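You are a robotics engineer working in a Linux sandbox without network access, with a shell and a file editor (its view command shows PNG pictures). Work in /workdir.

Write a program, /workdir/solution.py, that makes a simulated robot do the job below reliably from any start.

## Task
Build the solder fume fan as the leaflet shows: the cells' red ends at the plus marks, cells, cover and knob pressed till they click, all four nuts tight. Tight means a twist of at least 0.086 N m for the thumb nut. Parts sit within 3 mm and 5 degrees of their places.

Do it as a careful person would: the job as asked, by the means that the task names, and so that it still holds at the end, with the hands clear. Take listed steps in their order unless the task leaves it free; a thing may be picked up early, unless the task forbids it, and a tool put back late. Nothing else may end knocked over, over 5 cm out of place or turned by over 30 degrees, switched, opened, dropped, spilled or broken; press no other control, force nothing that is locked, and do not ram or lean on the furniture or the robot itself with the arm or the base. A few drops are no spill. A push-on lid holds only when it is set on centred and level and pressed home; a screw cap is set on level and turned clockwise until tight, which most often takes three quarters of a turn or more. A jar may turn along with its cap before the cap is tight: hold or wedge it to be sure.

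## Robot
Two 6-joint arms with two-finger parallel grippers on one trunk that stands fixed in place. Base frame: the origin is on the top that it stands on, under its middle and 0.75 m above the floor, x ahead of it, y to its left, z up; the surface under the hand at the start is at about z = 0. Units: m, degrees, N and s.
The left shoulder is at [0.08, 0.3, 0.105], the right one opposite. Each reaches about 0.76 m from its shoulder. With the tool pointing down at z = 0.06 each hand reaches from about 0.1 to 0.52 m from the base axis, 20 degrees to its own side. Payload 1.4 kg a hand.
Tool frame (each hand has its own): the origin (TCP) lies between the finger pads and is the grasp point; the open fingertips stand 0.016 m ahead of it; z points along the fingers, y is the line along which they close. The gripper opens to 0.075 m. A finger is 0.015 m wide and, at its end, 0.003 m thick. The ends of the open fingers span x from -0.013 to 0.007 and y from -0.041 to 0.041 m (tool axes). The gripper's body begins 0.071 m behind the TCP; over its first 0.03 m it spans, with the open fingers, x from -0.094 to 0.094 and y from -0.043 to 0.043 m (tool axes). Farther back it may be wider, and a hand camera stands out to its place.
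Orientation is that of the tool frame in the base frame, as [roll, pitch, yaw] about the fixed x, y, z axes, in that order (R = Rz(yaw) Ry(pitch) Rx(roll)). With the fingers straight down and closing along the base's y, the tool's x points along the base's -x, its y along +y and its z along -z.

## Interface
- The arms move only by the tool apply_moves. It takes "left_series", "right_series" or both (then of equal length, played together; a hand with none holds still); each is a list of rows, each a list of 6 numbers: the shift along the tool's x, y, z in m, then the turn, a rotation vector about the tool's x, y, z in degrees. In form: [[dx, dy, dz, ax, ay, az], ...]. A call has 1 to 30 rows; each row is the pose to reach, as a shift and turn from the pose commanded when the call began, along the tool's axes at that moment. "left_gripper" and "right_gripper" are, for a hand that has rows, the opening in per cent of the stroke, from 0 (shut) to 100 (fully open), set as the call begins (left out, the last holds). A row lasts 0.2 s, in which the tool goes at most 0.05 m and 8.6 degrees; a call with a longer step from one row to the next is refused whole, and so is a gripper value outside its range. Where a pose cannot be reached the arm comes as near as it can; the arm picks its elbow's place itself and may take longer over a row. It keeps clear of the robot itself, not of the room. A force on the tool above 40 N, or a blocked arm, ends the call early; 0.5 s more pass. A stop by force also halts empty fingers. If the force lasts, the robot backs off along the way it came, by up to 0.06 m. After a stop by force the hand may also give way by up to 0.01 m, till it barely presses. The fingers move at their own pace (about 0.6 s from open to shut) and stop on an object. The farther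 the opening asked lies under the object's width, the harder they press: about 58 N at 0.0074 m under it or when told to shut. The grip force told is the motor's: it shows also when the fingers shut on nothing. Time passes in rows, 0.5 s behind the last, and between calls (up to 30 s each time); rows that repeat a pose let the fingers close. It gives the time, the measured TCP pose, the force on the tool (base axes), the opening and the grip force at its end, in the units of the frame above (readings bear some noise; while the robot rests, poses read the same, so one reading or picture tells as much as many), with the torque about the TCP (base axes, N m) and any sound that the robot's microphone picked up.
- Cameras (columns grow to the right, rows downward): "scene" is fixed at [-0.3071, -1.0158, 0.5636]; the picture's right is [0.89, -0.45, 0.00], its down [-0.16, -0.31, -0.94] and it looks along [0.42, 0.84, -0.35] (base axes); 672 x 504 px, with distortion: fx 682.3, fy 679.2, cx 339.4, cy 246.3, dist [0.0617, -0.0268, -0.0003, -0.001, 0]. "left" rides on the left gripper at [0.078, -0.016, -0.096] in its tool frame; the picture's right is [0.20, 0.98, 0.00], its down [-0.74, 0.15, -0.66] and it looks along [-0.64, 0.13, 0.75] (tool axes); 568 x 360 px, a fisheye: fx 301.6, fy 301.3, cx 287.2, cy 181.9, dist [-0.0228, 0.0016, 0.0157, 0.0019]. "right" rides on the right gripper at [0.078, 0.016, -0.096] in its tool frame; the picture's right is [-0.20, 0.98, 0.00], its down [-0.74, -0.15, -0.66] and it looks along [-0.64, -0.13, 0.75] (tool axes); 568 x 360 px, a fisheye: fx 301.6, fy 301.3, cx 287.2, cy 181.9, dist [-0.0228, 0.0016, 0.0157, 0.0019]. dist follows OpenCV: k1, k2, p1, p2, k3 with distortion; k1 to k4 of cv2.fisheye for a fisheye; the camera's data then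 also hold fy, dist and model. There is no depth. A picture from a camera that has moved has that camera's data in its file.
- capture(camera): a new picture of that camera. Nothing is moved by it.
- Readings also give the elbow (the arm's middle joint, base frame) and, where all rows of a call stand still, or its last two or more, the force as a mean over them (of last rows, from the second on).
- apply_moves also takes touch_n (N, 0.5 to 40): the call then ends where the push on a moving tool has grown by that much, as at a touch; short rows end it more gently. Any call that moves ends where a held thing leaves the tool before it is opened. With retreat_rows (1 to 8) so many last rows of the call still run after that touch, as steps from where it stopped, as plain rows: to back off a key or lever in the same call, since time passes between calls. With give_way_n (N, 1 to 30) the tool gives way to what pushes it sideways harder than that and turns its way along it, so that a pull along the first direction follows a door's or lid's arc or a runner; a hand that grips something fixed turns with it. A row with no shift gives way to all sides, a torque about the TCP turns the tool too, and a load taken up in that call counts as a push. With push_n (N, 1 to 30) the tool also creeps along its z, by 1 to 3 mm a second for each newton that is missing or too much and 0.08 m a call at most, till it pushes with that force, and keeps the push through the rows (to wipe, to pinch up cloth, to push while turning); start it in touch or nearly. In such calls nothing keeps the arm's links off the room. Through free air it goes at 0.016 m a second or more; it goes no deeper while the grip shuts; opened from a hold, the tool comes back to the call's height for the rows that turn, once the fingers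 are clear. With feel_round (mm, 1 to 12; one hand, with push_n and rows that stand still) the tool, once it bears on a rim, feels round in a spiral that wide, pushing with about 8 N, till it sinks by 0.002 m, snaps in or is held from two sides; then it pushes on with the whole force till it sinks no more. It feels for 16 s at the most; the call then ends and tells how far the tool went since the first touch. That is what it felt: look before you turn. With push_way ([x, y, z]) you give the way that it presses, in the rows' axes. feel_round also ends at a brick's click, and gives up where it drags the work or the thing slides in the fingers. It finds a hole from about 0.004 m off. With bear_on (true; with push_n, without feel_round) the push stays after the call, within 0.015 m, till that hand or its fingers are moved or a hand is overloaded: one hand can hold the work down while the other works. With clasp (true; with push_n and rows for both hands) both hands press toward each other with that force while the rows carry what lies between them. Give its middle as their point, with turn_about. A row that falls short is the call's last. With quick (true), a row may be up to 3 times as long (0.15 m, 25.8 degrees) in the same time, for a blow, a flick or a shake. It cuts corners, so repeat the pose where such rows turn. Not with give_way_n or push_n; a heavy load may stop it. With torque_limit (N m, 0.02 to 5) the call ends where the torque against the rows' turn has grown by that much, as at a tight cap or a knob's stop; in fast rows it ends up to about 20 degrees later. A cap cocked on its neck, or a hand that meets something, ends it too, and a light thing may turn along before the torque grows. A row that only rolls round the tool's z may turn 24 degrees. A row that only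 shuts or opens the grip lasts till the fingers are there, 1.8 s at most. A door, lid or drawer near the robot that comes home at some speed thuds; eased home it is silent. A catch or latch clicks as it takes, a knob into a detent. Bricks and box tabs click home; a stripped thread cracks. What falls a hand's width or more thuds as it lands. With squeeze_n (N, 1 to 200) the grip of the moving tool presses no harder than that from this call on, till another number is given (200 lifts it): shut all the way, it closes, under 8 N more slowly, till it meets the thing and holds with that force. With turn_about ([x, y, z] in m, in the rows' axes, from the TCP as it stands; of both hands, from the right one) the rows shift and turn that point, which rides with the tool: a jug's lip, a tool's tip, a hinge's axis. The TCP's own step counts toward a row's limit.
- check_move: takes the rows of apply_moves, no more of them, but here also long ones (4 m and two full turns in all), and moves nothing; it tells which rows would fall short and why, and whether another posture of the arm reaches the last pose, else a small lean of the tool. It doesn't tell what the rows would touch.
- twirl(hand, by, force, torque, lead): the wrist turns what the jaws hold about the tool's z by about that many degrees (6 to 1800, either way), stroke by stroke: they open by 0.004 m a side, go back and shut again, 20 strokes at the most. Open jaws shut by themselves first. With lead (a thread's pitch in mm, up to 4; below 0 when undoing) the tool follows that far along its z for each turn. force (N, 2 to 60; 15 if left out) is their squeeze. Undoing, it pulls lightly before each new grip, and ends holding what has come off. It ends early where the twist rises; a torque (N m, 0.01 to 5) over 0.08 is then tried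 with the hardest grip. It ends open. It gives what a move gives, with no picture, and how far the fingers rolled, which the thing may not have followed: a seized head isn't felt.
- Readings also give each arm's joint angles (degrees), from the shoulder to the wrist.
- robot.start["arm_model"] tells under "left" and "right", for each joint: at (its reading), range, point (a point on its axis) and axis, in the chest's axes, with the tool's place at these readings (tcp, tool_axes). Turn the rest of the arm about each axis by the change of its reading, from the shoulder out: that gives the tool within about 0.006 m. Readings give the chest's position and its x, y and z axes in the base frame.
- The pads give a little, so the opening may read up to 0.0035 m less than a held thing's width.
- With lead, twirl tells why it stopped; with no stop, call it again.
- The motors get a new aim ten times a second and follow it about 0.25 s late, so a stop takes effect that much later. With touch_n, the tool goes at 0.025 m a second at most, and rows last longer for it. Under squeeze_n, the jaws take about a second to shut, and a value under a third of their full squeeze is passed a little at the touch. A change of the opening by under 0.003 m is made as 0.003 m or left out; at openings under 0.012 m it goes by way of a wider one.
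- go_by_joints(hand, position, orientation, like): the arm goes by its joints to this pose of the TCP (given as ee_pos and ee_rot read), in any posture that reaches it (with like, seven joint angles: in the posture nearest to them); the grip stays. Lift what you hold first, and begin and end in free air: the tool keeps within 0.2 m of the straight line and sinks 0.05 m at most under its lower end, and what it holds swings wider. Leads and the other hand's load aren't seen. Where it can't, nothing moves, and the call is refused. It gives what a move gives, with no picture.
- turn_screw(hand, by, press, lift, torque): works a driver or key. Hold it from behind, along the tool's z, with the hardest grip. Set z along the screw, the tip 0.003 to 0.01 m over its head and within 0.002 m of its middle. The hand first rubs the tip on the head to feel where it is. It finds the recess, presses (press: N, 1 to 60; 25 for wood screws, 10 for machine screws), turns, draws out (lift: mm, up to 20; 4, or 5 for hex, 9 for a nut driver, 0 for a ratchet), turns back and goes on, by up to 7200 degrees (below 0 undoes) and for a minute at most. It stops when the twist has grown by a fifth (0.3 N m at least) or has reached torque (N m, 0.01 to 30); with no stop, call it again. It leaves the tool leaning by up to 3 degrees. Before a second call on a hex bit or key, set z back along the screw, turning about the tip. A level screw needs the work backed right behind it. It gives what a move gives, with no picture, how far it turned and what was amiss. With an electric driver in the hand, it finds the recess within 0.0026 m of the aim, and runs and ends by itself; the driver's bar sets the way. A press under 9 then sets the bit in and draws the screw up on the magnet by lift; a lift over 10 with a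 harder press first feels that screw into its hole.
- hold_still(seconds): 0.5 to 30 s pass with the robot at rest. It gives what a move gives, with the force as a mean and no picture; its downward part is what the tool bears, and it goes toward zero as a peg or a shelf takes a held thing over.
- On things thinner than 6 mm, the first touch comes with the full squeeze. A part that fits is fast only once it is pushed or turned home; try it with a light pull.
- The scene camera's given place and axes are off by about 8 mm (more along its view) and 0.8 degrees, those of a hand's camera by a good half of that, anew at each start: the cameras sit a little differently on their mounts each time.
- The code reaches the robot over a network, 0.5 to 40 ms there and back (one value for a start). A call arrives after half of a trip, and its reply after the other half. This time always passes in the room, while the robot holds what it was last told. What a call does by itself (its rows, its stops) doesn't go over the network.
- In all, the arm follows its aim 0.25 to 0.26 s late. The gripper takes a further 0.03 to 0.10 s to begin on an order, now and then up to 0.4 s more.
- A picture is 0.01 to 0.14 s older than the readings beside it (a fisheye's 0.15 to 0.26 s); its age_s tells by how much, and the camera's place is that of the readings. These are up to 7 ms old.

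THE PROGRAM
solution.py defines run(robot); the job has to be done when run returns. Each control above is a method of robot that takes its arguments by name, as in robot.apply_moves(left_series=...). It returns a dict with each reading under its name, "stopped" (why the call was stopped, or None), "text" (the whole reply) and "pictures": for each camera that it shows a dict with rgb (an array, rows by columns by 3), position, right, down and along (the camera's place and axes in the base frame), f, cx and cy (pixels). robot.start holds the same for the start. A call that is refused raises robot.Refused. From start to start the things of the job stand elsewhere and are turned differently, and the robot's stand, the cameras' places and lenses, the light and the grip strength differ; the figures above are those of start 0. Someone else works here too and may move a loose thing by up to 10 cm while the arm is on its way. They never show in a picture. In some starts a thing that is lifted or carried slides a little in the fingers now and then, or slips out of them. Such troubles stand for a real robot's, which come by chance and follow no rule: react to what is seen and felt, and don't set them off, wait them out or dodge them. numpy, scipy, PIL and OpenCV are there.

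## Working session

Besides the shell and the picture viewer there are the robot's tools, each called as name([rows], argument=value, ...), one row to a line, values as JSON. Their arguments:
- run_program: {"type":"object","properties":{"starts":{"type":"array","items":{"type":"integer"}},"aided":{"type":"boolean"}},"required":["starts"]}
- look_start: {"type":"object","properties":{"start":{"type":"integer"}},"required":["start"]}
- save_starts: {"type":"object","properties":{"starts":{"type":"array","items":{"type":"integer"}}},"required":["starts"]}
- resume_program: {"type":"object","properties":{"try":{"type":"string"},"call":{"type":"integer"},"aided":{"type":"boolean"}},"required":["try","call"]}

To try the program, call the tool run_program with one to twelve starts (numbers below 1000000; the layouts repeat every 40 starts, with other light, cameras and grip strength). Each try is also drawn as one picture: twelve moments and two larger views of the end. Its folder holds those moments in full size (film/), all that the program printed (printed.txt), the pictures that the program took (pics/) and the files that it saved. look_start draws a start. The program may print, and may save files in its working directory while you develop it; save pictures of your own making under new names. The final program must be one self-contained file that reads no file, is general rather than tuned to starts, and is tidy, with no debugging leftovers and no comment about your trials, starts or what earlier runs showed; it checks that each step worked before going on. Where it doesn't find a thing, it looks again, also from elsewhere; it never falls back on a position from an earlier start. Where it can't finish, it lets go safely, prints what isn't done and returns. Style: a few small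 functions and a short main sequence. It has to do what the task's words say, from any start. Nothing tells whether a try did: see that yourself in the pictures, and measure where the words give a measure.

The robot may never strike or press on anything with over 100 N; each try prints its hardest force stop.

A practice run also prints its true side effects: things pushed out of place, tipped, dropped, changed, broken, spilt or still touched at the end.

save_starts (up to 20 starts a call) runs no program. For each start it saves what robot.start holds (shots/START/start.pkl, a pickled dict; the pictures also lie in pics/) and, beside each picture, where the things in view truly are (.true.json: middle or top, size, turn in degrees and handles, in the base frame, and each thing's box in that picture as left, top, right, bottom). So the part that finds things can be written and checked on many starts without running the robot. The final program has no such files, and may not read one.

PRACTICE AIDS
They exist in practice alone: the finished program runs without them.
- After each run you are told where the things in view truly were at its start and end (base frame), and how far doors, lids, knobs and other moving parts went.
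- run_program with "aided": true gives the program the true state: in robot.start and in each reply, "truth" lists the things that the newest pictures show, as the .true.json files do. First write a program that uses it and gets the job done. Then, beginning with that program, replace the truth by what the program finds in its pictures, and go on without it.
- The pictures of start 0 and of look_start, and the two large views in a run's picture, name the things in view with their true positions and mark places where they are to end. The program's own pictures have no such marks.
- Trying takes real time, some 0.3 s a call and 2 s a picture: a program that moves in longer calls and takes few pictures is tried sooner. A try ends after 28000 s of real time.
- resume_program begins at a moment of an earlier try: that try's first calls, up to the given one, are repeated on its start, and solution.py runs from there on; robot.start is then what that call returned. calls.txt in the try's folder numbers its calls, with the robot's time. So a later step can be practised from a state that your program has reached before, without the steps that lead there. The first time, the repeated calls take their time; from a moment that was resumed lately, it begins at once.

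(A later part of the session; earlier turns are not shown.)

```bash
cd /workdir && wc -l src/*.py && cat src/a_geom.py src/b_shapes.py
```

```text
  145 src/a_geom.py
  143 src/b_shapes.py
  130 src/c_view.py
  203 src/d_belief.py
  109 src/e_arm.py
   86 src/f_find.py
  215 src/g_bench.py
  111 src/h_plan.py
  339 src/i_job.py
 1481 total
"""Builds the solder fume fan with two soft arms and their hand cameras.

The readings of the arms are degrees off, so each picture is matched with shape
models of the fingers and the parts. One Kalman filter keeps the errors of both
arms and the places of all parts, and every move is made in true coordinates.
Lengths are in metres and angles in degrees; the shape models are in millimetres.
"""
import contextlib
import copy
import functools
import itertools

import cv2
import numpy as np
from scipy.linalg import block_diag
from scipy.spatial import ConvexHull
from scipy.spatial.transform import Rotation

MM = 1e-3
UP = np.array([0.0, 0.0, 1.0])


class Setback(Exception):
    """A step did not work; it may be tried again."""


class OutOfReach(Setback):
    """A hand did not get to a pose."""


# ---------------------------------------------------------------- poses

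def turn(axis, degrees):
    """Rotation about the x, y or z axis (0, 1, 2)."""
    c, s = np.cos(np.radians(degrees)), np.sin(np.radians(degrees))
    i, j = (axis + 1) % 3, (axis + 2) % 3
    R = np.eye(3)
    R[i, i], R[i, j], R[j, i], R[j, j] = c, -s, s, c
    return R


def pose(place=(0, 0, 0), R=np.eye(3)):
    T = np.eye(4)
    T[:3, :3], T[:3, 3] = R, place
    return T


def flat_pose(place, yaw=0.0):
    return pose(place, turn(2, yaw))


def yaw_of(T):
    return np.degrees(np.arctan2(T[1, 0], T[0, 0]))


def tilt_of(T):
    return np.degrees(np.arccos(np.clip(T[2, 2], -1, 1)))


def inverse(T):
    return pose(-T[:3, 3] @ T[:3, :3], T[:3, :3].T)


def act(T, points):
    return points @ T[:3, :3].T + T[:3, 3]


def nudged(T, twist):
    """T shifted by twist[:3] and turned about its own origin by twist[3:] (radians)."""
    return pose(T[:3, 3] + twist[:3], cv2.Rodrigues(np.array(twist[3:], float))[0] @ T[:3, :3])


def twist_between(A, B):
    """The twist that nudges A to B."""
    return np.r_[B[:3, 3] - A[:3, 3], Rotation.from_matrix(B[:3, :3] @ A[:3, :3].T).as_rotvec()]


def raised(T, height):
    return pose(T[:3, 3] + height * UP, T[:3, :3])


def spread(*sigmas):
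    """Variances of a twist from its deviations: three in mm, three in degrees."""
    return np.r_[np.array(sigmas[:3]) * MM, np.radians(sigmas[3:])] ** 2


def pointing_down(place, heading, lean=0.0):
    """Tool pose whose camera looks toward the heading; the fingers lean that way too."""
    return pose(place, turn(2, heading) @ turn(1, 180 - lean))


# ---------------------------------------------------------------- arm geometry
# Both arms use the same six angles here: pan, shoulder, elbow, wrist, side tilt, roll.

LOWEST = np.array([-140, -88, 2, -88, -88, -118.0])
HIGHEST = np.array([140, 118, 175, 88, 88, 118.0])
UPPER_ARM, FOREARM, WRIST = 0.264, np.array([0.245, 0, 0.06]), 0.074
WRIST_TO_TCP = np.array([0.044, 0, 0.1663])
FLIP = np.diag([-1.0, 1.0, -1.0])


def arm_chain(q):
    """Places and axes of the joints, and the tool pose, from the top of the arm's pillar."""
    R = turn(2, q[0])
    places, axes = [np.zeros(3), R[:, 0] * 0.02], [UP, R[:, 1]]
    for angle, link in ((q[1], UPPER_ARM * UP), (q[2] - 90, FOREARM), (q[3] - 90, -WRIST * UP)):
        R = R @ turn(1, angle)
        places.append(places[-1] + R @ link)
        axes.append(R[:, 1])
    axes[-1] = R[:, 0]
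    R = R @ turn(0, q[4]) @ turn(2, q[5]) @ FLIP
    return np.array(places + places[-1:]), np.array(axes + [-R[:, 2]]), pose(places[-1] + R @ WRIST_TO_TCP, R)


def arm_angles(T):
    """Joint angles for a tool pose, seen from the top of the pillar; nan if it is too far."""
    w = T[:3, 3] - T[:3, :3] @ WRIST_TO_TCP
    pan = np.degrees(np.arctan2(w[1], w[0]))
    M = turn(2, -pan) @ T[:3, :3]
    lean = np.arctan2(M[0, 2], -M[2, 2])
    r, h = np.hypot(w[0], w[1]) - 0.02 - WRIST * np.sin(lean), w[2] + WRIST * np.cos(lean)
    a, b, d = UPPER_ARM, np.linalg.norm(FOREARM), np.hypot(r, h)
    if not abs(a - b) < d < a + b:
        return np.full(6, np.nan)
    shoulder = np.degrees(np.arctan2(r, h) - np.arccos((a * a + d * d - b * b) / (2 * a * d)))
    elbow = 180 + np.degrees(np.arctan2(FOREARM[2], FOREARM[0]) - np.arccos((a * a + b * b - d * d) / (2 * a * b)))
    M = turn(1, np.degrees(lean)) @ M
    side = np.degrees(np.arcsin(np.clip(M[1, 2], -1, 1)))
    return np.array([pan, shoulder, elbow, 180 - np.degrees(lean) - shoulder - elbow, side,
                     yaw_of(turn(0, -side) @ M @ FLIP)])


def joint_room(q):
    """Degrees left to the nearest joint stop."""
    return np.nan_to_num(np.minimum(q - LOWEST, HIGHEST - q).min(), nan=-99)


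def gravity_torques(q):
    places, axes, tool = arm_chain(q)
    centres = np.r_[(places[1:4] + places[2:5]) / 2, [places[4], places[4] + 0.07 * tool[:3, 2]]]
    weights = 9.81 * np.array([1.2, 0.9, 0.45, 0.4, 0.7])
    levers = np.array([weights[j - 1:] @ (centres[j - 1:] - places[j]) for j in range(1, 5)])
    return levers[:, 0] * axes[1:5, 1] - levers[:, 1] * axes[1:5, 0]


# ---------------------------------------------------------------- shapes

COLOURS = {  # logarithms, against the table top: brightness, red over green, yellow over blue
    'table': (0, 0, 0), 'slab': (-.55, -.06, -.15), 'slot': (-1.1, -.03, -.1), 'steel': (-.55, 0, 0),
    'black': (-1.35, 0, 0), 'finger': (-1.5, 0, 0), 'white': (.17, 0, 0), 'hole': (-2, np.nan, np.nan),
    'red': (-.68, .85, .5), 'green': (-.55, -.62, .08), 'teal': (-.6, -.74, -.41), 'blue': (-.68, -.42, -.74),
    'orange': (-.48, .64, .92), 'pocket': (-1, .55, .7), 'brass': (-.45, .22, .85), 'glint': (.3, .02, .2),
    'yellow': (-.22, .19, 1.15)}
BOLD, PLAIN, FINE, VAGUE = 99, 5, 2, 0  # from how many mm away a piece's edges are sought


class Solid:
    """A convex piece of a model: its planes, and sample points along its edges."""

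    def __init__(self, corners, colour, reach=BOLD):
        corners = np.asarray(corners, float)
        hull = ConvexHull(corners)
        planes, face = np.unique(hull.equations.round(5) + 0.0, axis=0, return_inverse=True)
        self.colour, self.reach = colour, reach
        self.normals, self.offsets = planes[:, :3], -planes[:, 3] * MM
        self.centre = (corners.min(0) + corners.max(0)) / 2 * MM
        self.radius = np.linalg.norm(corners * MM - self.centre, axis=1).max()
        self.painted = np.ptp(corners, axis=0).min() < 0.5
        samples = []
        for i, k in itertools.product(range(len(hull.simplices)), range(3)):
            f, g = face[i], face[hull.neighbors[i, k]]
            a, b = corners[np.delete(hull.simplices[i], k)] * MM
            length = np.linalg.norm(b - a)
            if f < g and length > 0.3 * MM:
                n = int(np.ceil(length / (3 * MM)))
                samples += [[*(a + (b - a) * (u + 0.5) / n), *((b - a) / n), f, g] for u in range(n)]
        samples = np.array(samples)
        self.points, self.steps, self.faces = samples[:, :3], samples[:, 3:6], samples[:, 6:].astype(int)
        self.crease = (self.normals[self.faces].prod(1).sum(1) < 0.55) & (not self.painted)

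    def outline(self, eye):
        """Which samples lie on edges that show from there."""
        facing = (self.normals @ eye > self.offsets)[self.faces]
        return (facing[:, 0] != facing[:, 1]) | (facing.all(1) & self.crease)

    def hit(self, eye, rays):
        """Distance along each ray (inf for a miss) and the face that it meets."""
        slope = rays @ self.normals.T + 1e-12
        t = (self.offsets - self.normals @ eye) / slope
        entry = np.where(slope < 0, t, -1.0)
        near = entry.max(1)
        return np.where((near > 0) & (near <= np.where(slope > 0, t, 9).min(1)), near, np.inf), entry.argmax(1)

    def distance(self, points):
        return (points @ self.normals.T - self.offsets).max(1)


def block(width, depth, low, high, colour, at=(0, 0), corner=0.0, reach=BOLD):
    arc = np.radians(np.arange(0, 91, 22.5))
    ring = [(at[0] + sx * (width / 2 - corner + corner * np.cos(a)), at[1] + sy * (depth / 2 - corner + corner * np.sin(a)))
            for sx in (-1, 1) for sy in (-1, 1) for a in arc]
    return Solid([(*p, z) for p in set(ring) for z in (low, high)], colour, reach)


def lathe(profile, colour, at=(0, 0), lying=False, reach=BOLD):
    """A round piece from (diameter, height) pairs; a lying one has its axis along x."""
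    n = 24 if profile[0][0] > 5 else 12
    angles = np.arange(n) * 2 * np.pi / n
    scale = 0.5 * (1 + 3.3 / n ** 2)
    corners = np.array([(at[0] + d * scale * np.cos(a), at[1] + d * scale * np.sin(a), z) for d, z in profile for a in angles])
    return Solid(corners[:, [2, 0, 1]] if lying else corners, colour, reach)


def spot(diameter, height, colour, at=(0, 0), reach=FINE):
    return lathe([(diameter, height), (diameter, height + 0.02)], colour, at, reach=reach)


def patch(width, depth, height, colour, at=(0, 0), corner=0.0, reach=BOLD):
    return block(width, depth, height, height + 0.02, colour, at, corner, reach)


SLAB_TOP, FLOOR_TOP, ROD_TOP, SHAFT_TOP = 16.0, 18.0, 73.0, 27.6
STACK, HOLDER, SHAFT = np.array([42.0, 8.0]), np.array([-40.2, 8.0]), np.array([4.0, -34.0])
HOLES = np.array([(25, 25), (-25, 25), (-25, -25), (25, -25)], float)
BAYS = np.array([(0, 15.2), (0, -15.2)])


def base_solids():
    solids = [block(162, 92, 0, SLAB_TOP - 0.3, 'slab', corner=7),
              block(70.7, 53, SLAB_TOP, FLOOR_TOP, 'black', HOLDER, reach=VAGUE),
              lathe([(9.6, SLAB_TOP), (9.6, 18)], 'steel', SHAFT, reach=VAGUE),
              lathe([(5, 18), (5, SHAFT_TOP)], 'steel', SHAFT, reach=VAGUE)]
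    solids += [patch(37.8, 3, SLAB_TOP, 'slot', STACK + (0, 6 * k), 1.4, FINE) for k in range(-3, 4)]
    solids += [lathe([(3.6, SLAB_TOP), (3.6, ROD_TOP - 1.2), (2, ROD_TOP)], 'steel', STACK + h) for h in HOLES]
    solids += [block(1.2, 53, FLOOR_TOP, 31.4, 'black', HOLDER + (x, 0)) for x in (-34.6, 34.6)]
    for bay in HOLDER + BAYS:
        solids += [patch(12.9, 12.9, FLOOR_TOP + 0.05, 'red', bay + (24.1, 0)),
                   patch(8, 3.7, FLOOR_TOP + 0.05, 'white', bay + (-24, 3.2))]
        solids += [block(7, 1.2, FLOOR_TOP, 29, 'black', bay + (x, y), reach=VAGUE) for x in (-23, 23) for y in (-10, 10)]
    return solids


def trunk_solids():
    """The robot's own foot and pole, and the pillars of its arms."""
    ring = [(18 * np.cos(a), 18 * np.sin(a), 0) for a in np.arange(12) * np.pi / 6]
    return [lathe([(100, 0), (100, 45)], 'steel'), lathe([(80, 45), (70, 75), (50, 105)], 'black', reach=VAGUE),
            Solid(np.r_[np.add(ring, (5, 0, 100)), np.add(ring, (-75, 0, 320))], 'black', VAGUE),
            *(lathe([(66, 0), (66, 170)], 'black', (60, y), reach=VAGUE) for y in (-300, 300))]


def corner_holes(height):
    return [spot(4.2, height + 0.05, 'hole', h, PLAIN) for h in HOLES]


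SOLIDS = {
    'base': base_solids(),
    'trunk': trunk_solids(),
    'cell': [lathe([(18, -32.5), (18, 20.5)], 'green', lying=True), lathe([(18, 20.5), (18, 32.5)], 'red', lying=True)],
    'cover': [block(76, 58, 0, 24, 'teal', corner=3)],
    'knob': [lathe([(16.5, 0), (16.5, 15)], 'yellow')],
    'spacer': [lathe([(12.8, 0.4), (12.8, 8.6)], 'blue'), spot(4.2, 9, 'hole')],
    'fan': [block(60, 60, 0, 25, 'black', corner=3), spot(19.3, 25.05, 'white', reach=BOLD)] + corner_holes(25),
    'frame': [block(60, 9.75, 0, 12, 'orange', (0, y), 3) for y in (-25.1, 25.1)] + corner_holes(12)
    + [block(9.75, 54, 0, 12, 'orange', (x, 0)) for x in (-25.1, 25.1)] + [block(41, 41, 0, 2, 'pocket', reach=VAGUE)],
    'filter': [block(39, 39, 0.4, 9, 'black', corner=1.5)],
    'guard': [block(60, 60, 0, 5, 'white', corner=3)] + corner_holes(5)
    + [spot(d, 5.05 + k * 0.03, ('slot', 'white')[k % 2]) for k, d in enumerate((45, 40.4, 35.6, 31, 26.2, 21.6, 16.8, 12.2))]
    + [patch(46, 2.4, 5.35, 'white', reach=VAGUE), patch(2.4, 46, 5.35, 'white', reach=VAGUE)],
    'nut': [lathe([(16.9, 3.2), (16.9, 11.6)], 'brass'), lathe([(12.5, 0), (12.5, 3.2)], 'brass', reach=VAGUE),
            spot(3.8, 12, 'hole')]}


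FINGER_TIP = 16.0
FINGER_RINGS = [  # corners of a finger's cross sections, from its tip up
    [(6.5, -0.35, 14.7), (6.5, 2.9, 14.7), (-6, 0, 14.9), (-6, 3.2, 14.9)],
    [(6.4, 0.86, -9.8), (5.9, 7.42, -9.8), (-26.7, 0.45, -9.6), (-26.7, 6, -9.6)],
    [(6.3, 2.34, -39.7), (6.3, 19.23, -39.7), (-55.4, 2.87, -39.4), (-55.4, 16, -39.4)],
    [(8, 2.4, -51), (8, 26, -51), (-95, 3, -51), (-95, 26, -51)],
    [(8, 2.4, -72), (8, 28, -72), (-95, 3, -72), (-95, 28, -72)]]
FINGERS = {side: [Solid(np.array(FINGER_RINGS[k] + FINGER_RINGS[k + 1]) * (1, side, 1), 'finger', BOLD if k < 2 else VAGUE) for k in range(4)]
           for side in (1, -1)}
PALM = block(102, 90, -110, -60, 'finger', (-43, 0), reach=VAGUE)


def hand_pieces(T, gap):
    return [(solid, T @ pose((0, side * gap / 2, 0))) for side in FINGERS for solid in FINGERS[side]] + [(PALM, T)]
```

```bash
cd /workdir && cat src/c_view.py src/d_belief.py
```

```text
# ---------------------------------------------------------------- pictures

CONTRAST = np.array([[.33, .34, .33], [1, -1, 0], [.5, .5, -1]])
GAMMA = 1.6


class View:
    """A hand camera's picture, with the arm's readings at that moment."""

    def __init__(self, picture, tool):
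        self.tool, self.readings, self.gap = tool, (tool.q, tool.play, tool.gap), tool.gap
        self.rgb = cv2.GaussianBlur(picture['rgb'].astype(np.float32), (0, 0), 0.5)
        self.focus = np.array([picture['f'], picture['fy']])
        self.middle = np.array([picture['cx'], picture['cy']])
        self.bend = np.r_[np.array(picture['dist'][:4], float)[::-1], 1]
        self.size = np.array(self.rgb.shape[1::-1])
        self.T = tool.camera.T

    def colours(self):
        """Each pixel's colour against the table's, and whether the hand leaves it free."""
        coarse = np.stack(np.meshgrid(np.arange(2, self.size[0], 4), np.arange(2, self.size[1], 4)), -1)
        rays = self.rays(coarse.reshape(-1, 2))
        free = np.isinf(cast(hand_pieces(self.T @ inverse(self.tool.camera.local), self.gap), self.T[:3, 3], rays)[0])
        near = self.rgb[2::4, 2::4].reshape(-1, 3)[free & (rays[:, 2] < -0.5)]
        low, high = np.percentile(near.sum(1), (50, 85))
        white = np.median(near[(near.sum(1) >= low) & (near.sum(1) <= high)], axis=0)
        free = cv2.resize(cv2.erode(free.reshape(coarse.shape[:2]).astype(np.float32), np.ones((3, 3))), tuple(self.size))
        return np.dstack([np.log((self.rgb + 4) / (white + 4)) @ CONTRAST.T, free]).astype(np.float32)

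    def pixels(self, points):
        p = (points - self.T[:3, 3]) @ self.T[:3, :3]
        r = np.hypot(p[..., 0], p[..., 1]) + 1e-12
        angle = np.arctan2(r, p[..., 2])
        return p[..., :2] * (angle * np.polyval(self.bend, angle ** 2) / r)[..., None] * self.focus + self.middle

    def rays(self, pixels):
        m = (pixels - self.middle) / self.focus
        r = angle = np.hypot(m[..., 0], m[..., 1]) + 1e-12
        for _ in range(4):
            angle = r / np.polyval(self.bend, angle ** 2)
        return np.concatenate([m * (np.sin(angle) / r)[..., None], np.cos(angle)[..., None]], -1) @ self.T[:3, :3].T

    def shades_at(self, points):
        """Colours at a grid of points in the room, and how well each is seen."""
        seen = cv2.remap(self.colours, self.pixels(points).astype(np.float32), None, cv2.INTER_LINEAR)
        return seen[..., :3], seen[..., 3] * np.minimum((0.25 / np.linalg.norm(points - self.T[:3, 3], axis=-1)) ** 4, 1.5)

    def inside(self, pixels, border=5):
        return ((pixels > border) & (pixels < self.size - 1 - border)).all(-1)


def cast(pieces, eye, rays):
    """For each ray the distance to the nearest (solid, pose) piece, its number and its shading."""
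    depth, which, shade = np.full(len(rays), np.inf), np.full(len(rays), -1), np.ones(len(rays))
    for k, (solid, T) in enumerate(pieces):
        to_centre = act(T, solid.centre) - eye
        far = np.linalg.norm(to_centre)
        near = np.flatnonzero(rays @ to_centre > (np.sqrt(far ** 2 - solid.radius ** 2) if far > solid.radius else -far))
        if len(near):
            t, face = solid.hit((eye - T[:3, 3]) @ T[:3, :3], rays[near] @ T[:3, :3])
            first = t < depth[near]
            near = near[first]
            depth[near], which[near] = t[first], k
            shade[near] = 0.55 + 0.45 * np.clip(solid.normals[face[first]] @ T[2, :3], 0, 1)
    return depth, which, shade


class Edges:
    """The edges of some pieces as they should show in a view, and where they are found."""

    def __init__(self, view, pieces, wanted):
        eye = view.T[:3, 3]
        rows = [np.zeros((0, 7))]
        for k in np.flatnonzero(wanted):
            solid, T = pieces[k]
            shown = solid.outline((eye - T[:3, 3]) @ T[:3, :3])
            rows.append(np.c_[act(T, solid.points[shown]), solid.steps[shown] @ T[:3, :3].T, np.full(shown.sum(), k)])
        rows = np.concatenate(rows)
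        rows = rows[view.inside(view.pixels(rows[:, :3]))]
        self.points, self.piece = rows[:, :3], rows[:, 6].astype(int)
        self.limit = np.array([solid.reach for solid, _ in pieces])[self.piece] * MM
        self.limit = np.maximum(self.limit * view.focus[0] / np.linalg.norm(self.points - eye, axis=1), 2.6)
        self.pixels = view.pixels(self.points)
        along = view.pixels(self.points + rows[:, 3:6]) - self.pixels
        length = np.linalg.norm(along, axis=1) + 1e-9
        self.share = np.minimum(length / 3, 1)
        self.normal = along[:, ::-1] * [-1, 1] / length[:, None]
        rays = np.concatenate([view.rays(self.pixels + side * self.normal) for side in (0, -1, 1)])
        depth, which, shade = (a.reshape(3, -1) for a in cast(pieces, eye, rays))
        colours = np.array([COLOURS[solid.colour] for solid, _ in pieces] + [COLOURS['table']])[which]
        colours[..., 0] += np.log(shade)
        shiny = np.array([solid.colour == 'brass' for solid, _ in pieces] + [False])[which] & (shade > 0.97)
        colours = np.stack([colours, np.where(shiny[..., None], COLOURS['glint'], colours)], 2)
        self.step = np.nan_to_num(colours[2] - colours[1])
        self.keep((depth[0] > np.linalg.norm(self.points - eye, axis=1) - 0.6 * MM)
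                  & (np.linalg.norm(self.step[:, 0], axis=1) > 0.2) & (self.share > 0.1))

    def keep(self, chosen):
        for name, value in vars(self).items():
            setattr(self, name, value[chosen])

    def search(self, view, reach):
        """Looks up to reach pixels across each edge for the expected step in colour."""
        k = np.arange(-reach.max() - 2, reach.max() + 2.1, 0.5)
        grid = (self.pixels[:, None, None] + k[:, None, None] * self.normal[:, None, None]
                + np.array([-1.2, 0, 1.2])[:, None] * (self.normal[:, ::-1] * [1, -1])[:, None, None])
        grid = grid.astype(np.float32).reshape(len(grid), -1, 2)
        profile = cv2.remap(view.rgb, grid, None, cv2.INTER_LINEAR, borderMode=cv2.BORDER_REPLICATE)
        profile, k = profile.reshape(len(grid), -1, 3, 3).mean(2), k[2:-2]
        steps = np.log((profile[:, 4:] + 6) / (profile[:, :-4] + 6)) @ CONTRAST.T
        size = np.linalg.norm(self.step, axis=2, keepdims=True) + 1e-9
        score = self.step / size @ steps.swapaxes(1, 2)
        off_colour = np.sqrt(np.maximum((steps ** 2).sum(2)[:, None] - score ** 2, 0))
        score = np.minimum(score - 0.3 * off_colour, 0.6 * size + 0.2 * score).max(1)
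        best = np.arange(len(grid)), (score * np.exp(-0.5 * (k / reach[:, None]) ** 2) * (abs(k) <= reach[:, None])).argmax(1)
        slope = profile[:, 4:] ** GAMMA - profile[:, :-4] ** GAMMA
        slope = np.maximum((slope * slope[best][:, None]).sum(2), 0)
        slope = (slope / (slope[best][:, None] + 1e-9)) ** 2
        self.offset = k[best[1]]
        for _ in range(3):
            weight = slope * np.exp(-0.5 * ((k - self.offset[:, None]) / 1.2) ** 2) + 1e-9
            self.offset = (weight @ k) / weight.sum(1)
        self.strength = np.clip((score[best] - 0.05) / 0.15, 0, 1)

    def gradient(self, view):
        """Pixels that each edge moves along its normal, per metre along each axis."""
        return np.stack([((view.pixels(self.points + 1e-5 * e) - self.pixels) * self.normal).sum(1) for e in np.eye(3)], 1) / 1e-5


# ---------------------------------------------------------------- what is known

def lying(shift, yaw, height=0.15):
    """Variances for a thing that lies flat."""
    return spread(shift, shift, height, 0.15, 0.15, yaw)


class Belief:
    """One Gaussian over the errors of both arms and the places of all things."""

    def __init__(self):
        self.x, self.P = np.zeros(0), np.zeros((0, 0))

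    def add(self, mean, variances):
        self.x, self.P = np.r_[self.x, mean], block_diag(self.P, np.diag(variances))
        return slice(len(self.x) - len(mean), len(self.x))

    def saved(self):
        return self.x.copy(), self.P.copy()

    def loosen(self, block, variances, keep=1.0):
        self.x[block] *= keep
        self.P[block] *= keep
        self.P[:, block] *= keep
        self.P[block, block] += np.diag(variances)

    def weigh(self, J, weights, residuals):
        """The step and the covariance that some measurements lead to."""
        P = np.linalg.solve(np.eye(len(self.x)) + self.P @ (J.T * weights @ J), self.P)
        return P @ (J.T @ (weights * residuals)), (P + P.T) / 2


class Frame:
    """An uncertain pose, which rides on a parent frame or stands in the room."""

    def __init__(self, belief, parent=None, anchor=np.eye(4), variances=np.zeros(6)):
        self.belief, self.block = belief, belief.add(np.zeros(6), variances)
        self.parent, self.anchor = parent, anchor

    def put(self, parent, anchor, variances):
        self.parent, self.anchor = parent, anchor
        self.belief.loosen(self.block, variances, keep=0)

    @property
    def local(self):
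        return nudged(self.anchor, self.belief.x[self.block])

    @property
    def T(self):
        return self.parent.T @ self.local if self.parent else self.local

    def jacobian(self):
        """How the frame's twist in the room follows from the belief's state."""
        J, R = np.zeros((6, len(self.belief.x))), np.eye(3)
        if self.parent:
            J, T = self.parent.jacobian(), self.parent.T
            R = T[:3, :3]
            J[:3] += np.cross(J[3:].T, R @ self.local[:3, 3]).T
        J[:, self.block] += block_diag(R, R)
        return J


class Thing(Frame):
    def __init__(self, belief, kind):
        super().__init__(belief)
        self.kind, self.known = kind, False

    def put(self, parent, anchor, variances):
        super().put(parent, anchor, variances)
        self.known = True

    def loosen(self, variances):
        self.belief.loosen(self.block, variances)

    def pieces(self):
        T = self.T
        return [(solid, T) for solid in SOLIDS[self.kind]]

    def mistaken(self, view):
        """A nut and the knob look alike but for the nut's hole."""
        if self.kind not in ('nut', 'knob'):
            return False
        top = np.stack(np.meshgrid(np.arange(-4, 4.1, 0.5), np.arange(-4, 4.1, 0.5), 13.5 if self.kind == 'knob' else 12), -1)
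        brightness = view.shades_at(act(self.T, top[:, :, 0] * MM))[0][..., 0]
        return (np.median(brightness) - brightness.min() > 0.2) != (self.kind == 'nut')


class Tool:
    """The true pose of a hand: the read joint angles and a model of their errors."""
    ERRORS = np.array(  # mean and deviation: offsets, gains, sag per N m, play of the first joint
        [(0, 1.5), (0, 1.2), (0, 1.2), (0, 3), (0, 1.8), (0, 3.5)]
        + [(0.1, 0.15), (0, 0.15), (0.14, 0.15), (0.2, 0.25), (-0.42, 0.15), (0, 0.1)]
        + [(0.05, 0.02), (0.09, 0.04), (0.97, 0.15), (0.68, 0.1), (-0.12, 0.03)])
    SLACK = spread(0.4, 0.4, 0.4, 0.1, 0.1, 0.1)

    def __init__(self, belief, pillar, mount):
        self.belief, self.pillar = belief, pillar
        self.errors = belief.add(self.ERRORS[:, 0], self.ERRORS[:, 1] ** 2)
        self.foot = Frame(belief, None, pose(pillar, turn(1, -0.8)), spread(12, 8, 8, 0.5, 0.6, 0.1))
        self.slack = belief.add(np.zeros(6), self.SLACK)
        self.camera = Frame(belief, self, mount, spread(4.5, 3, 4.5, 0.3, 0.3, 0.3))
        self.q, self.play, self.gap, self.seen_at, self.memo = np.zeros(6), 0.0, 0.075, None, (None,)

    def terms(self, q):
        return np.c_[np.eye(6), np.diag((q - (0, 25, 80, 75, 0, 0)) / 50),
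                     np.diag(np.r_[0, gravity_torques(q), 0])[:, 1:5], np.eye(6)[0] * self.play]

    def chain(self):
        key = (self.q.tobytes(), self.play, self.belief.x[self.errors].tobytes())
        if key != self.memo[0]:
            terms = self.terms(self.q)
            self.memo = key, terms, *arm_chain(self.q + terms @ self.belief.x[self.errors])
        return self.memo[1:]

    @property
    def T(self):
        return nudged(self.foot.T @ self.chain()[-1], self.belief.x[self.slack])

    def jacobian(self):
        terms, places, axes, T = self.chain()
        J, R = self.foot.jacobian(), self.foot.T[:3, :3]
        J[:3] += np.cross(J[3:].T, R @ T[:3, 3]).T
        J[:, self.errors] = np.radians(np.r_[R @ np.cross(axes, T[:3, 3] - places).T, R @ axes.T]) @ terms
        J[:, self.slack] = np.eye(6)
        return J

    def pose_at(self, q):
        """The true pose at other readings."""
        T = arm_chain(q + self.terms(q) @ self.belief.x[self.errors])[-1]
        return nudged(self.foot.T @ T, self.belief.x[self.slack])

    def angles_for(self, T):
        """The readings at which the hand truly has this pose."""
        q = true = arm_angles(inverse(self.foot.T) @ nudged(T, -self.belief.x[self.slack]))
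        for _ in range(2):
            q = true - self.terms(q) @ self.belief.x[self.errors]
        return q

    def arrive(self, q, play, gap):
        """Takes new readings over; the unmodelled slack fades with the way gone."""
        keep = np.exp(-np.abs(q - self.q).sum() / 60)
        self.belief.loosen(self.slack, self.SLACK * (1 - keep ** 2), keep)
        self.q, self.play, self.gap = q, play, gap

    def pieces(self):
        return hand_pieces(self.T, self.gap)


def edge_terms(view, owners, wanted):
    """The edges that should show of the wanted owners, their owners' numbers and their Jacobian."""
    view.T = view.tool.camera.T
    pieces = [(k, piece) for k, owner in enumerate(owners) for piece in owner.pieces()]
    edges = Edges(view, [piece for _, piece in pieces], [owners[k] in wanted and piece[0].reach for k, piece in pieces])
    owner = np.array([k for k, _ in pieces])[edges.piece]
    gradient = edges.gradient(view)

    def moved_by(frame, chosen):
        return np.c_[gradient[chosen], np.cross(edges.points[chosen] - frame.T[:3, 3], gradient[chosen])] @ frame.jacobian()

    J = -moved_by(view.tool.camera, owner >= 0)
    for k in set(owner):
        J[owner == k] += moved_by(owners[k], owner == k)
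    return edges, owner, J


def fit_view(belief, view, things, wanted, widest):
    """Fits the wanted things to a picture. Gives the new covariance and, for each, how well and how much it shows."""
    owners = [view.tool] + [thing for thing in things if thing.known]
    prior, P, narrow = belief.x.copy(), belief.P, 1.0
    for _ in range(14):
        edges, owner, J = edge_terms(view, owners, [view.tool] + wanted)
        doubt = np.minimum(2.5 * np.sqrt(np.abs(J @ belief.P * J).sum(1)), widest)
        reach = np.maximum(doubt * narrow, 2)
        edges.search(view, reach)
        noise = np.maximum(reach / 3, 0.8)
        weights = edges.share * edges.strength * (reach < edges.limit) / (noise ** 2 + 2 * edges.offset ** 2)
        step, P = belief.weigh(J, weights, edges.offset + J @ (belief.x - prior))
        moved = np.abs(J @ (prior + step - belief.x)).max()
        belief.x, narrow = prior + step, narrow * 0.68
        if narrow * doubt.max() < 1.2 and moved < 0.5:
            break
    found = edges.share * edges.strength * (np.abs(edges.offset) < 1.3)
    shown = {o: edges.share[owner == k].sum() for k, o in enumerate(owners)}
    return P, {o: (found[owner == k].sum() / (shown[o] + 1e-6), shown[o]) for k, o in enumerate(owners)}


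def observe(belief, view, things, wanted, widest=30, least=0.5):
    """Takes a picture into the belief. Gives the wanted things that showed where they should."""
    tool = view.tool
    now = tool.q, tool.play, tool.gap
    tool.arrive(*view.readings)
    prior = belief.x.copy()
    while True:
        P, scores = fit_view(belief, view, things, wanted, widest)
        good = [thing for thing in wanted if scores[thing][0] > least]
        if all(thing in good or scores[thing][1] < 1 for thing in wanted):
            break
        belief.x, wanted = prior.copy(), good
    belief.P, view.T, view.scores = P, tool.camera.T, scores
    tool.arrive(*now)
    return good
```

```bash
cd /workdir && cat src/e_arm.py src/f_find.py
```

```text
# ---------------------------------------------------------------- moving an arm

TRAVEL_HEIGHT = 0.135
ROW_SHIFT, ROW_TURN = 0.035, 7.5


def read_pose(reply, side):
    return pose(reply[side + '_ee_pos'], Rotation.from_euler('xyz', reply[side + '_ee_rot'], degrees=True).as_matrix())


def eased_steps(length):
    """Shares of a way that is so many full rows long, with a soft start and end."""
    n = int(np.ceil(length + 2 * min(1, length + 0.01)))
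    speed = np.minimum(np.minimum(np.arange(n) + 1, n - np.arange(n)), 3)
    shares = np.cumsum(speed) / speed.sum()
    return shares if speed.max() / speed.sum() * length <= 1.05 else eased_steps(length + 0.5)


def rows_apart(A, B, shift=ROW_SHIFT):
    twist = twist_between(A, B)
    return max(np.linalg.norm(twist[:3]) / shift, np.degrees(np.linalg.norm(twist[3:])) / ROW_TURN)


class Arm:
    """Moves a hand to true poses."""

    def __init__(self, robot, side, belief):
        self.robot, self.side, self.sign = robot, side, 1 if side == 'left' else -1
        self.pillar = pose((0.06, 0.3 * self.sign, 0.105))
        mount = Rotation.from_euler('xyz', (-41.04, 0, 90 - 11.7 * self.sign), degrees=True).as_matrix()
        self.tool = Tool(belief, self.pillar[:3, 3], pose((0.0782, -0.0163 * self.sign, -0.0958), mount))
        self.sounds, self.parked = '', False
        self.take_readings(robot.start)
        self.aim = self.tool.q

    def take_readings(self, reply):
        q = arm_angles(inverse(self.pillar) @ read_pose(reply, self.side))
        self.tool.arrive(q, np.clip(self.tool.play + (q[0] - self.tool.q[0]) / 0.12, -1, 1), reply[self.side + '_finger_gap'])
        self.squeeze = reply[self.side + '_grasp_force']
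        self.sounds += str(reply.get('heard') or '')

    def send(self, aims, gap=None, **options):
        """Plays one set of joint aims a row. Tells whether a torque limit ended it."""
        self.parked = False
        if gap is not None:
            options[self.side + '_gripper'] = float(np.clip(gap / 0.075 * 100, 0, 100))
        for first in range(0, len(aims), 30):
            start, rows, rolled = inverse(arm_chain(self.aim)[-1]), [], np.zeros(3)
            for aim in aims[first:first + 30]:
                twist = twist_between(np.eye(4), start @ arm_chain(aim)[-1])
                if twist[3:] @ rolled < -2:
                    twist[3:] *= 1 - 2 * np.pi / np.linalg.norm(twist[3:])
                rolled = twist[3:]
                rows.append([*map(float, twist[:3]), *map(float, np.degrees(rolled))])
            try:
                reply = self.robot.apply_moves(**{self.side + '_series': rows}, **options)
            except self.robot.Refused as refusal:
                raise Setback(f'a move was refused ({refusal})') from None
            self.take_readings(reply)
            ended = reply['stopped'] or next((key for key in reply if 'reach' in key), None)
            self.aim = self.tool.q if ended else aim
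            if ended and 'torque_limit' in options and 'torque' in ended:
                return True
            if ended:
                raise (Setback if reply['stopped'] else OutOfReach)(f'the {self.side} hand was stopped ({ended})')
        return False

    def eased(self, T):
        """T, or the nearest pose that the arm reaches by leaning the hand outward and sinking."""
        out = np.degrees(np.arctan2(*(T - self.pillar)[1::-1, 3]))
        for k in range(40):
            E = pose(T[:3, 3] - max(k - 12, 0) * 3 * MM * UP, turn(2, out) @ turn(1, -2 * min(k, 12)) @ turn(2, -out) @ T[:3, :3])
            if joint_room(self.tool.angles_for(E)) > 1.5:
                return E
        raise OutOfReach('a pose is out of reach')

    def glide(self, *poses, shift=ROW_SHIFT, rest=2, **options):
        """Goes along straight lines through some poses."""
        path, start = [], self.tool.pose_at(self.aim)
        for T in poses:
            twist = twist_between(start, T)
            path += [self.tool.angles_for(nudged(start, twist * share)) for share in eased_steps(rows_apart(start, T, shift))]
            start = T
        if np.isnan(path).any():
            raise OutOfReach('a pose is out of reach')
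        self.send(list(np.clip(path + path[-1:] * rest, LOWEST + 0.3, HIGHEST - 0.3)), **options)

    def swing(self, stations, **options):
        """Goes through joint space, by way of some sets of readings."""
        fine = joint_path([self.aim] + list(stations))
        poses = [arm_chain(q)[-1] for q in fine]
        way = np.cumsum([0] + [rows_apart(A, B) + 1e-6 for A, B in zip(poses, poses[1:])])
        path = list(np.array([np.interp(eased_steps(way[-1]) * way[-1], way, column) for column in fine.T]).T)
        self.send(path + path[-1:] * 2, **options)

    def aloft(self, T):
        return self.eased(raised(T, max(TRAVEL_HEIGHT - T[2, 3], 0)))

    def grip(self, gap, rows=4):
        self.send([self.aim] * rows, gap)

    def view(self):
        return View(self.robot.capture(camera=self.side)['pictures'][self.side], self.tool)


def joint_path(corners):
    return np.concatenate([corners[:1]] + [np.linspace(a, b, 12)[1:] for a, b in zip(corners, corners[1:])])


# ---------------------------------------------------------------- finding things

FIELD = np.array([(-0.12, -0.44), (0.58, 0.44)])
SYMMETRY = {'base': 360, 'cell': 360, 'cover': 180, 'fan': 90, 'frame': 90, 'filter': 90, 'guard': 90,
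            'knob': 0, 'spacer': 0, 'nut': 0}
SOUGHT = {  # grid size, height of the plane searched over the part's origin, colours that tell it, weight of its dark marks
    'base': (3, 17, ('slab', 'black', 'red'), 0), 'cover': (2, 14, ('teal',), 0), 'fan': (2, 24, ('black', 'white'), 0),
    'frame': (2, 11, ('orange',), 0), 'guard': (1, 5, ('white',), 0.8), 'cell': (2, 3, ('green', 'red'), 0),
    'filter': (2, 6, ('black',), 0), 'nut': (1, 12, ('brass',), 0.5), 'knob': (2, 11, ('yellow',), 0),
    'spacer': (2, 6, ('blue',), 0)}
DIMMEST = {'white': 0.45, 'table': 0.7, 'black': 2, 'slab': 0.45}


def field_grid(cell, height):
    x, y = np.meshgrid(*(np.arange(low, high, cell) for low, high in FIELD.T), indexing='ij')
    return np.stack([x, y, np.full_like(x, height)], -1)


def darkness(brightness):
    return cv2.GaussianBlur(brightness, (0, 0), 2.5) - brightness


def likeness(shades, colour):
    if colour == 'mark':
        return np.clip(darkness(shades[..., 0]) / 0.15, -1, 1)
    bright, hue = COLOURS[colour][0], np.array(COLOURS[colour][1:], np.float32)
    depth = np.linalg.norm(hue)
    along = hue / depth if depth else np.array([1, 0], np.float32)
    off = shades[..., 1:] - hue
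    misfit = (np.maximum(np.maximum(shades[..., 0] - bright - 0.25, bright - DIMMEST.get(colour, 0.6) - shades[..., 0]), 0) / 0.2) ** 2
    misfit += (off @ along / (0.06 + 0.3 * depth)) ** 2 + (off @ (along[::-1] * (1, -1)) / (0.09 + 0.07 * depth)) ** 2
    return np.exp(-0.5 * misfit)


def chart(views, grid, colours):
    """How much each place of the grid looks like each colour, and how well it was seen."""
    sums, seen = dict.fromkeys(colours, 0), 1e-6
    for view in views:
        shades, weight = view.shades_at(grid)
        seen = seen + weight
        for colour in colours:
            sums[colour] = sums[colour] + weight * likeness(shades, colour)
    return {colour: (total / (seen + 0.03)).astype(np.float32) for colour, total in sums.items()}, seen


@functools.cache
def stencils(kind):
    """Weights over a part seen from above, for each of its telling colours."""
    solids, (cell, _, colours, marks) = SOLIDS[kind], SOUGHT[kind]
    cell *= MM
    n = int((max(np.linalg.norm(solid.points[:, :2], axis=1).max() for solid in solids) + 10 * MM) / cell)
    along = (np.arange(3 * (2 * n + 1)) - 3 * n - 1) * cell / 3
    rays = np.stack([*np.meshgrid(along, along, indexing='ij'), np.full((len(along),) * 2, -5.0)], -1)
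    rays /= np.linalg.norm(rays, axis=-1, keepdims=True)
    which = cast([(solid, np.eye(4)) for solid in solids], 5 * UP, rays.reshape(-1, 3))[1].reshape(rays.shape[:2])
    shown = np.array([solid.colour for solid in solids] + ['table'])[which]
    away = cv2.distanceTransform((which < 0).astype(np.uint8), cv2.DIST_L2, 3) * cell / 3
    *masks, rim, marked = (cv2.resize(mask.astype(np.float32), (2 * n + 1,) * 2, interpolation=cv2.INTER_AREA) for mask in (
        *(shown == colour for colour in colours), (away > 3 * MM) & (away < 10 * MM), np.isin(shown, ('slot', 'hole'))))
    shares = np.array([mask.sum() for mask in masks]) ** 0.25
    shares *= (1 - marks) / shares.sum()
    weights = {colour: mask / mask.sum() * share for colour, mask, share in zip(colours, masks, shares)}
    weights[colours[0]] -= 0.8 * shares[0] * rim / rim.sum()
    if marks:
        weights['mark'] = -marks * darkness(marked) / np.abs(darkness(marked)).sum()
    return weights


def candidates(kind, views, count, low):
    """The places that look most like this kind of part, as (score, pose)."""
    cell, weights = SOUGHT[kind][0] * MM, stencils(kind)
    grid = field_grid(cell, (low + SOUGHT[kind][1]) * MM)
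    looks, n = chart(views, grid, weights)[0], len(weights[SOUGHT[kind][2][0]])
    best, best_yaw = np.full(grid.shape[:2], -1.0), np.zeros(grid.shape[:2])
    for yaw in np.arange(0, max(SYMMETRY[kind], 1), 6 if kind == 'base' else 10):
        spin = cv2.getRotationMatrix2D((n // 2, n // 2), yaw, 1)
        score = sum(cv2.filter2D(looks[c], -1, cv2.warpAffine(weights[c], spin, (n, n))) for c in weights)
        best_yaw[score > best], best = yaw, np.maximum(score, best)
    found = []
    for _ in range(count):
        i = np.unravel_index(best.argmax(), best.shape)
        found.append((best[i], flat_pose((*grid[i][:2], low * MM), best_yaw[i])))
        best[np.linalg.norm(grid - grid[i], axis=-1) < max(0.3 * n * cell, 12 * MM)] = -1
    return found
```

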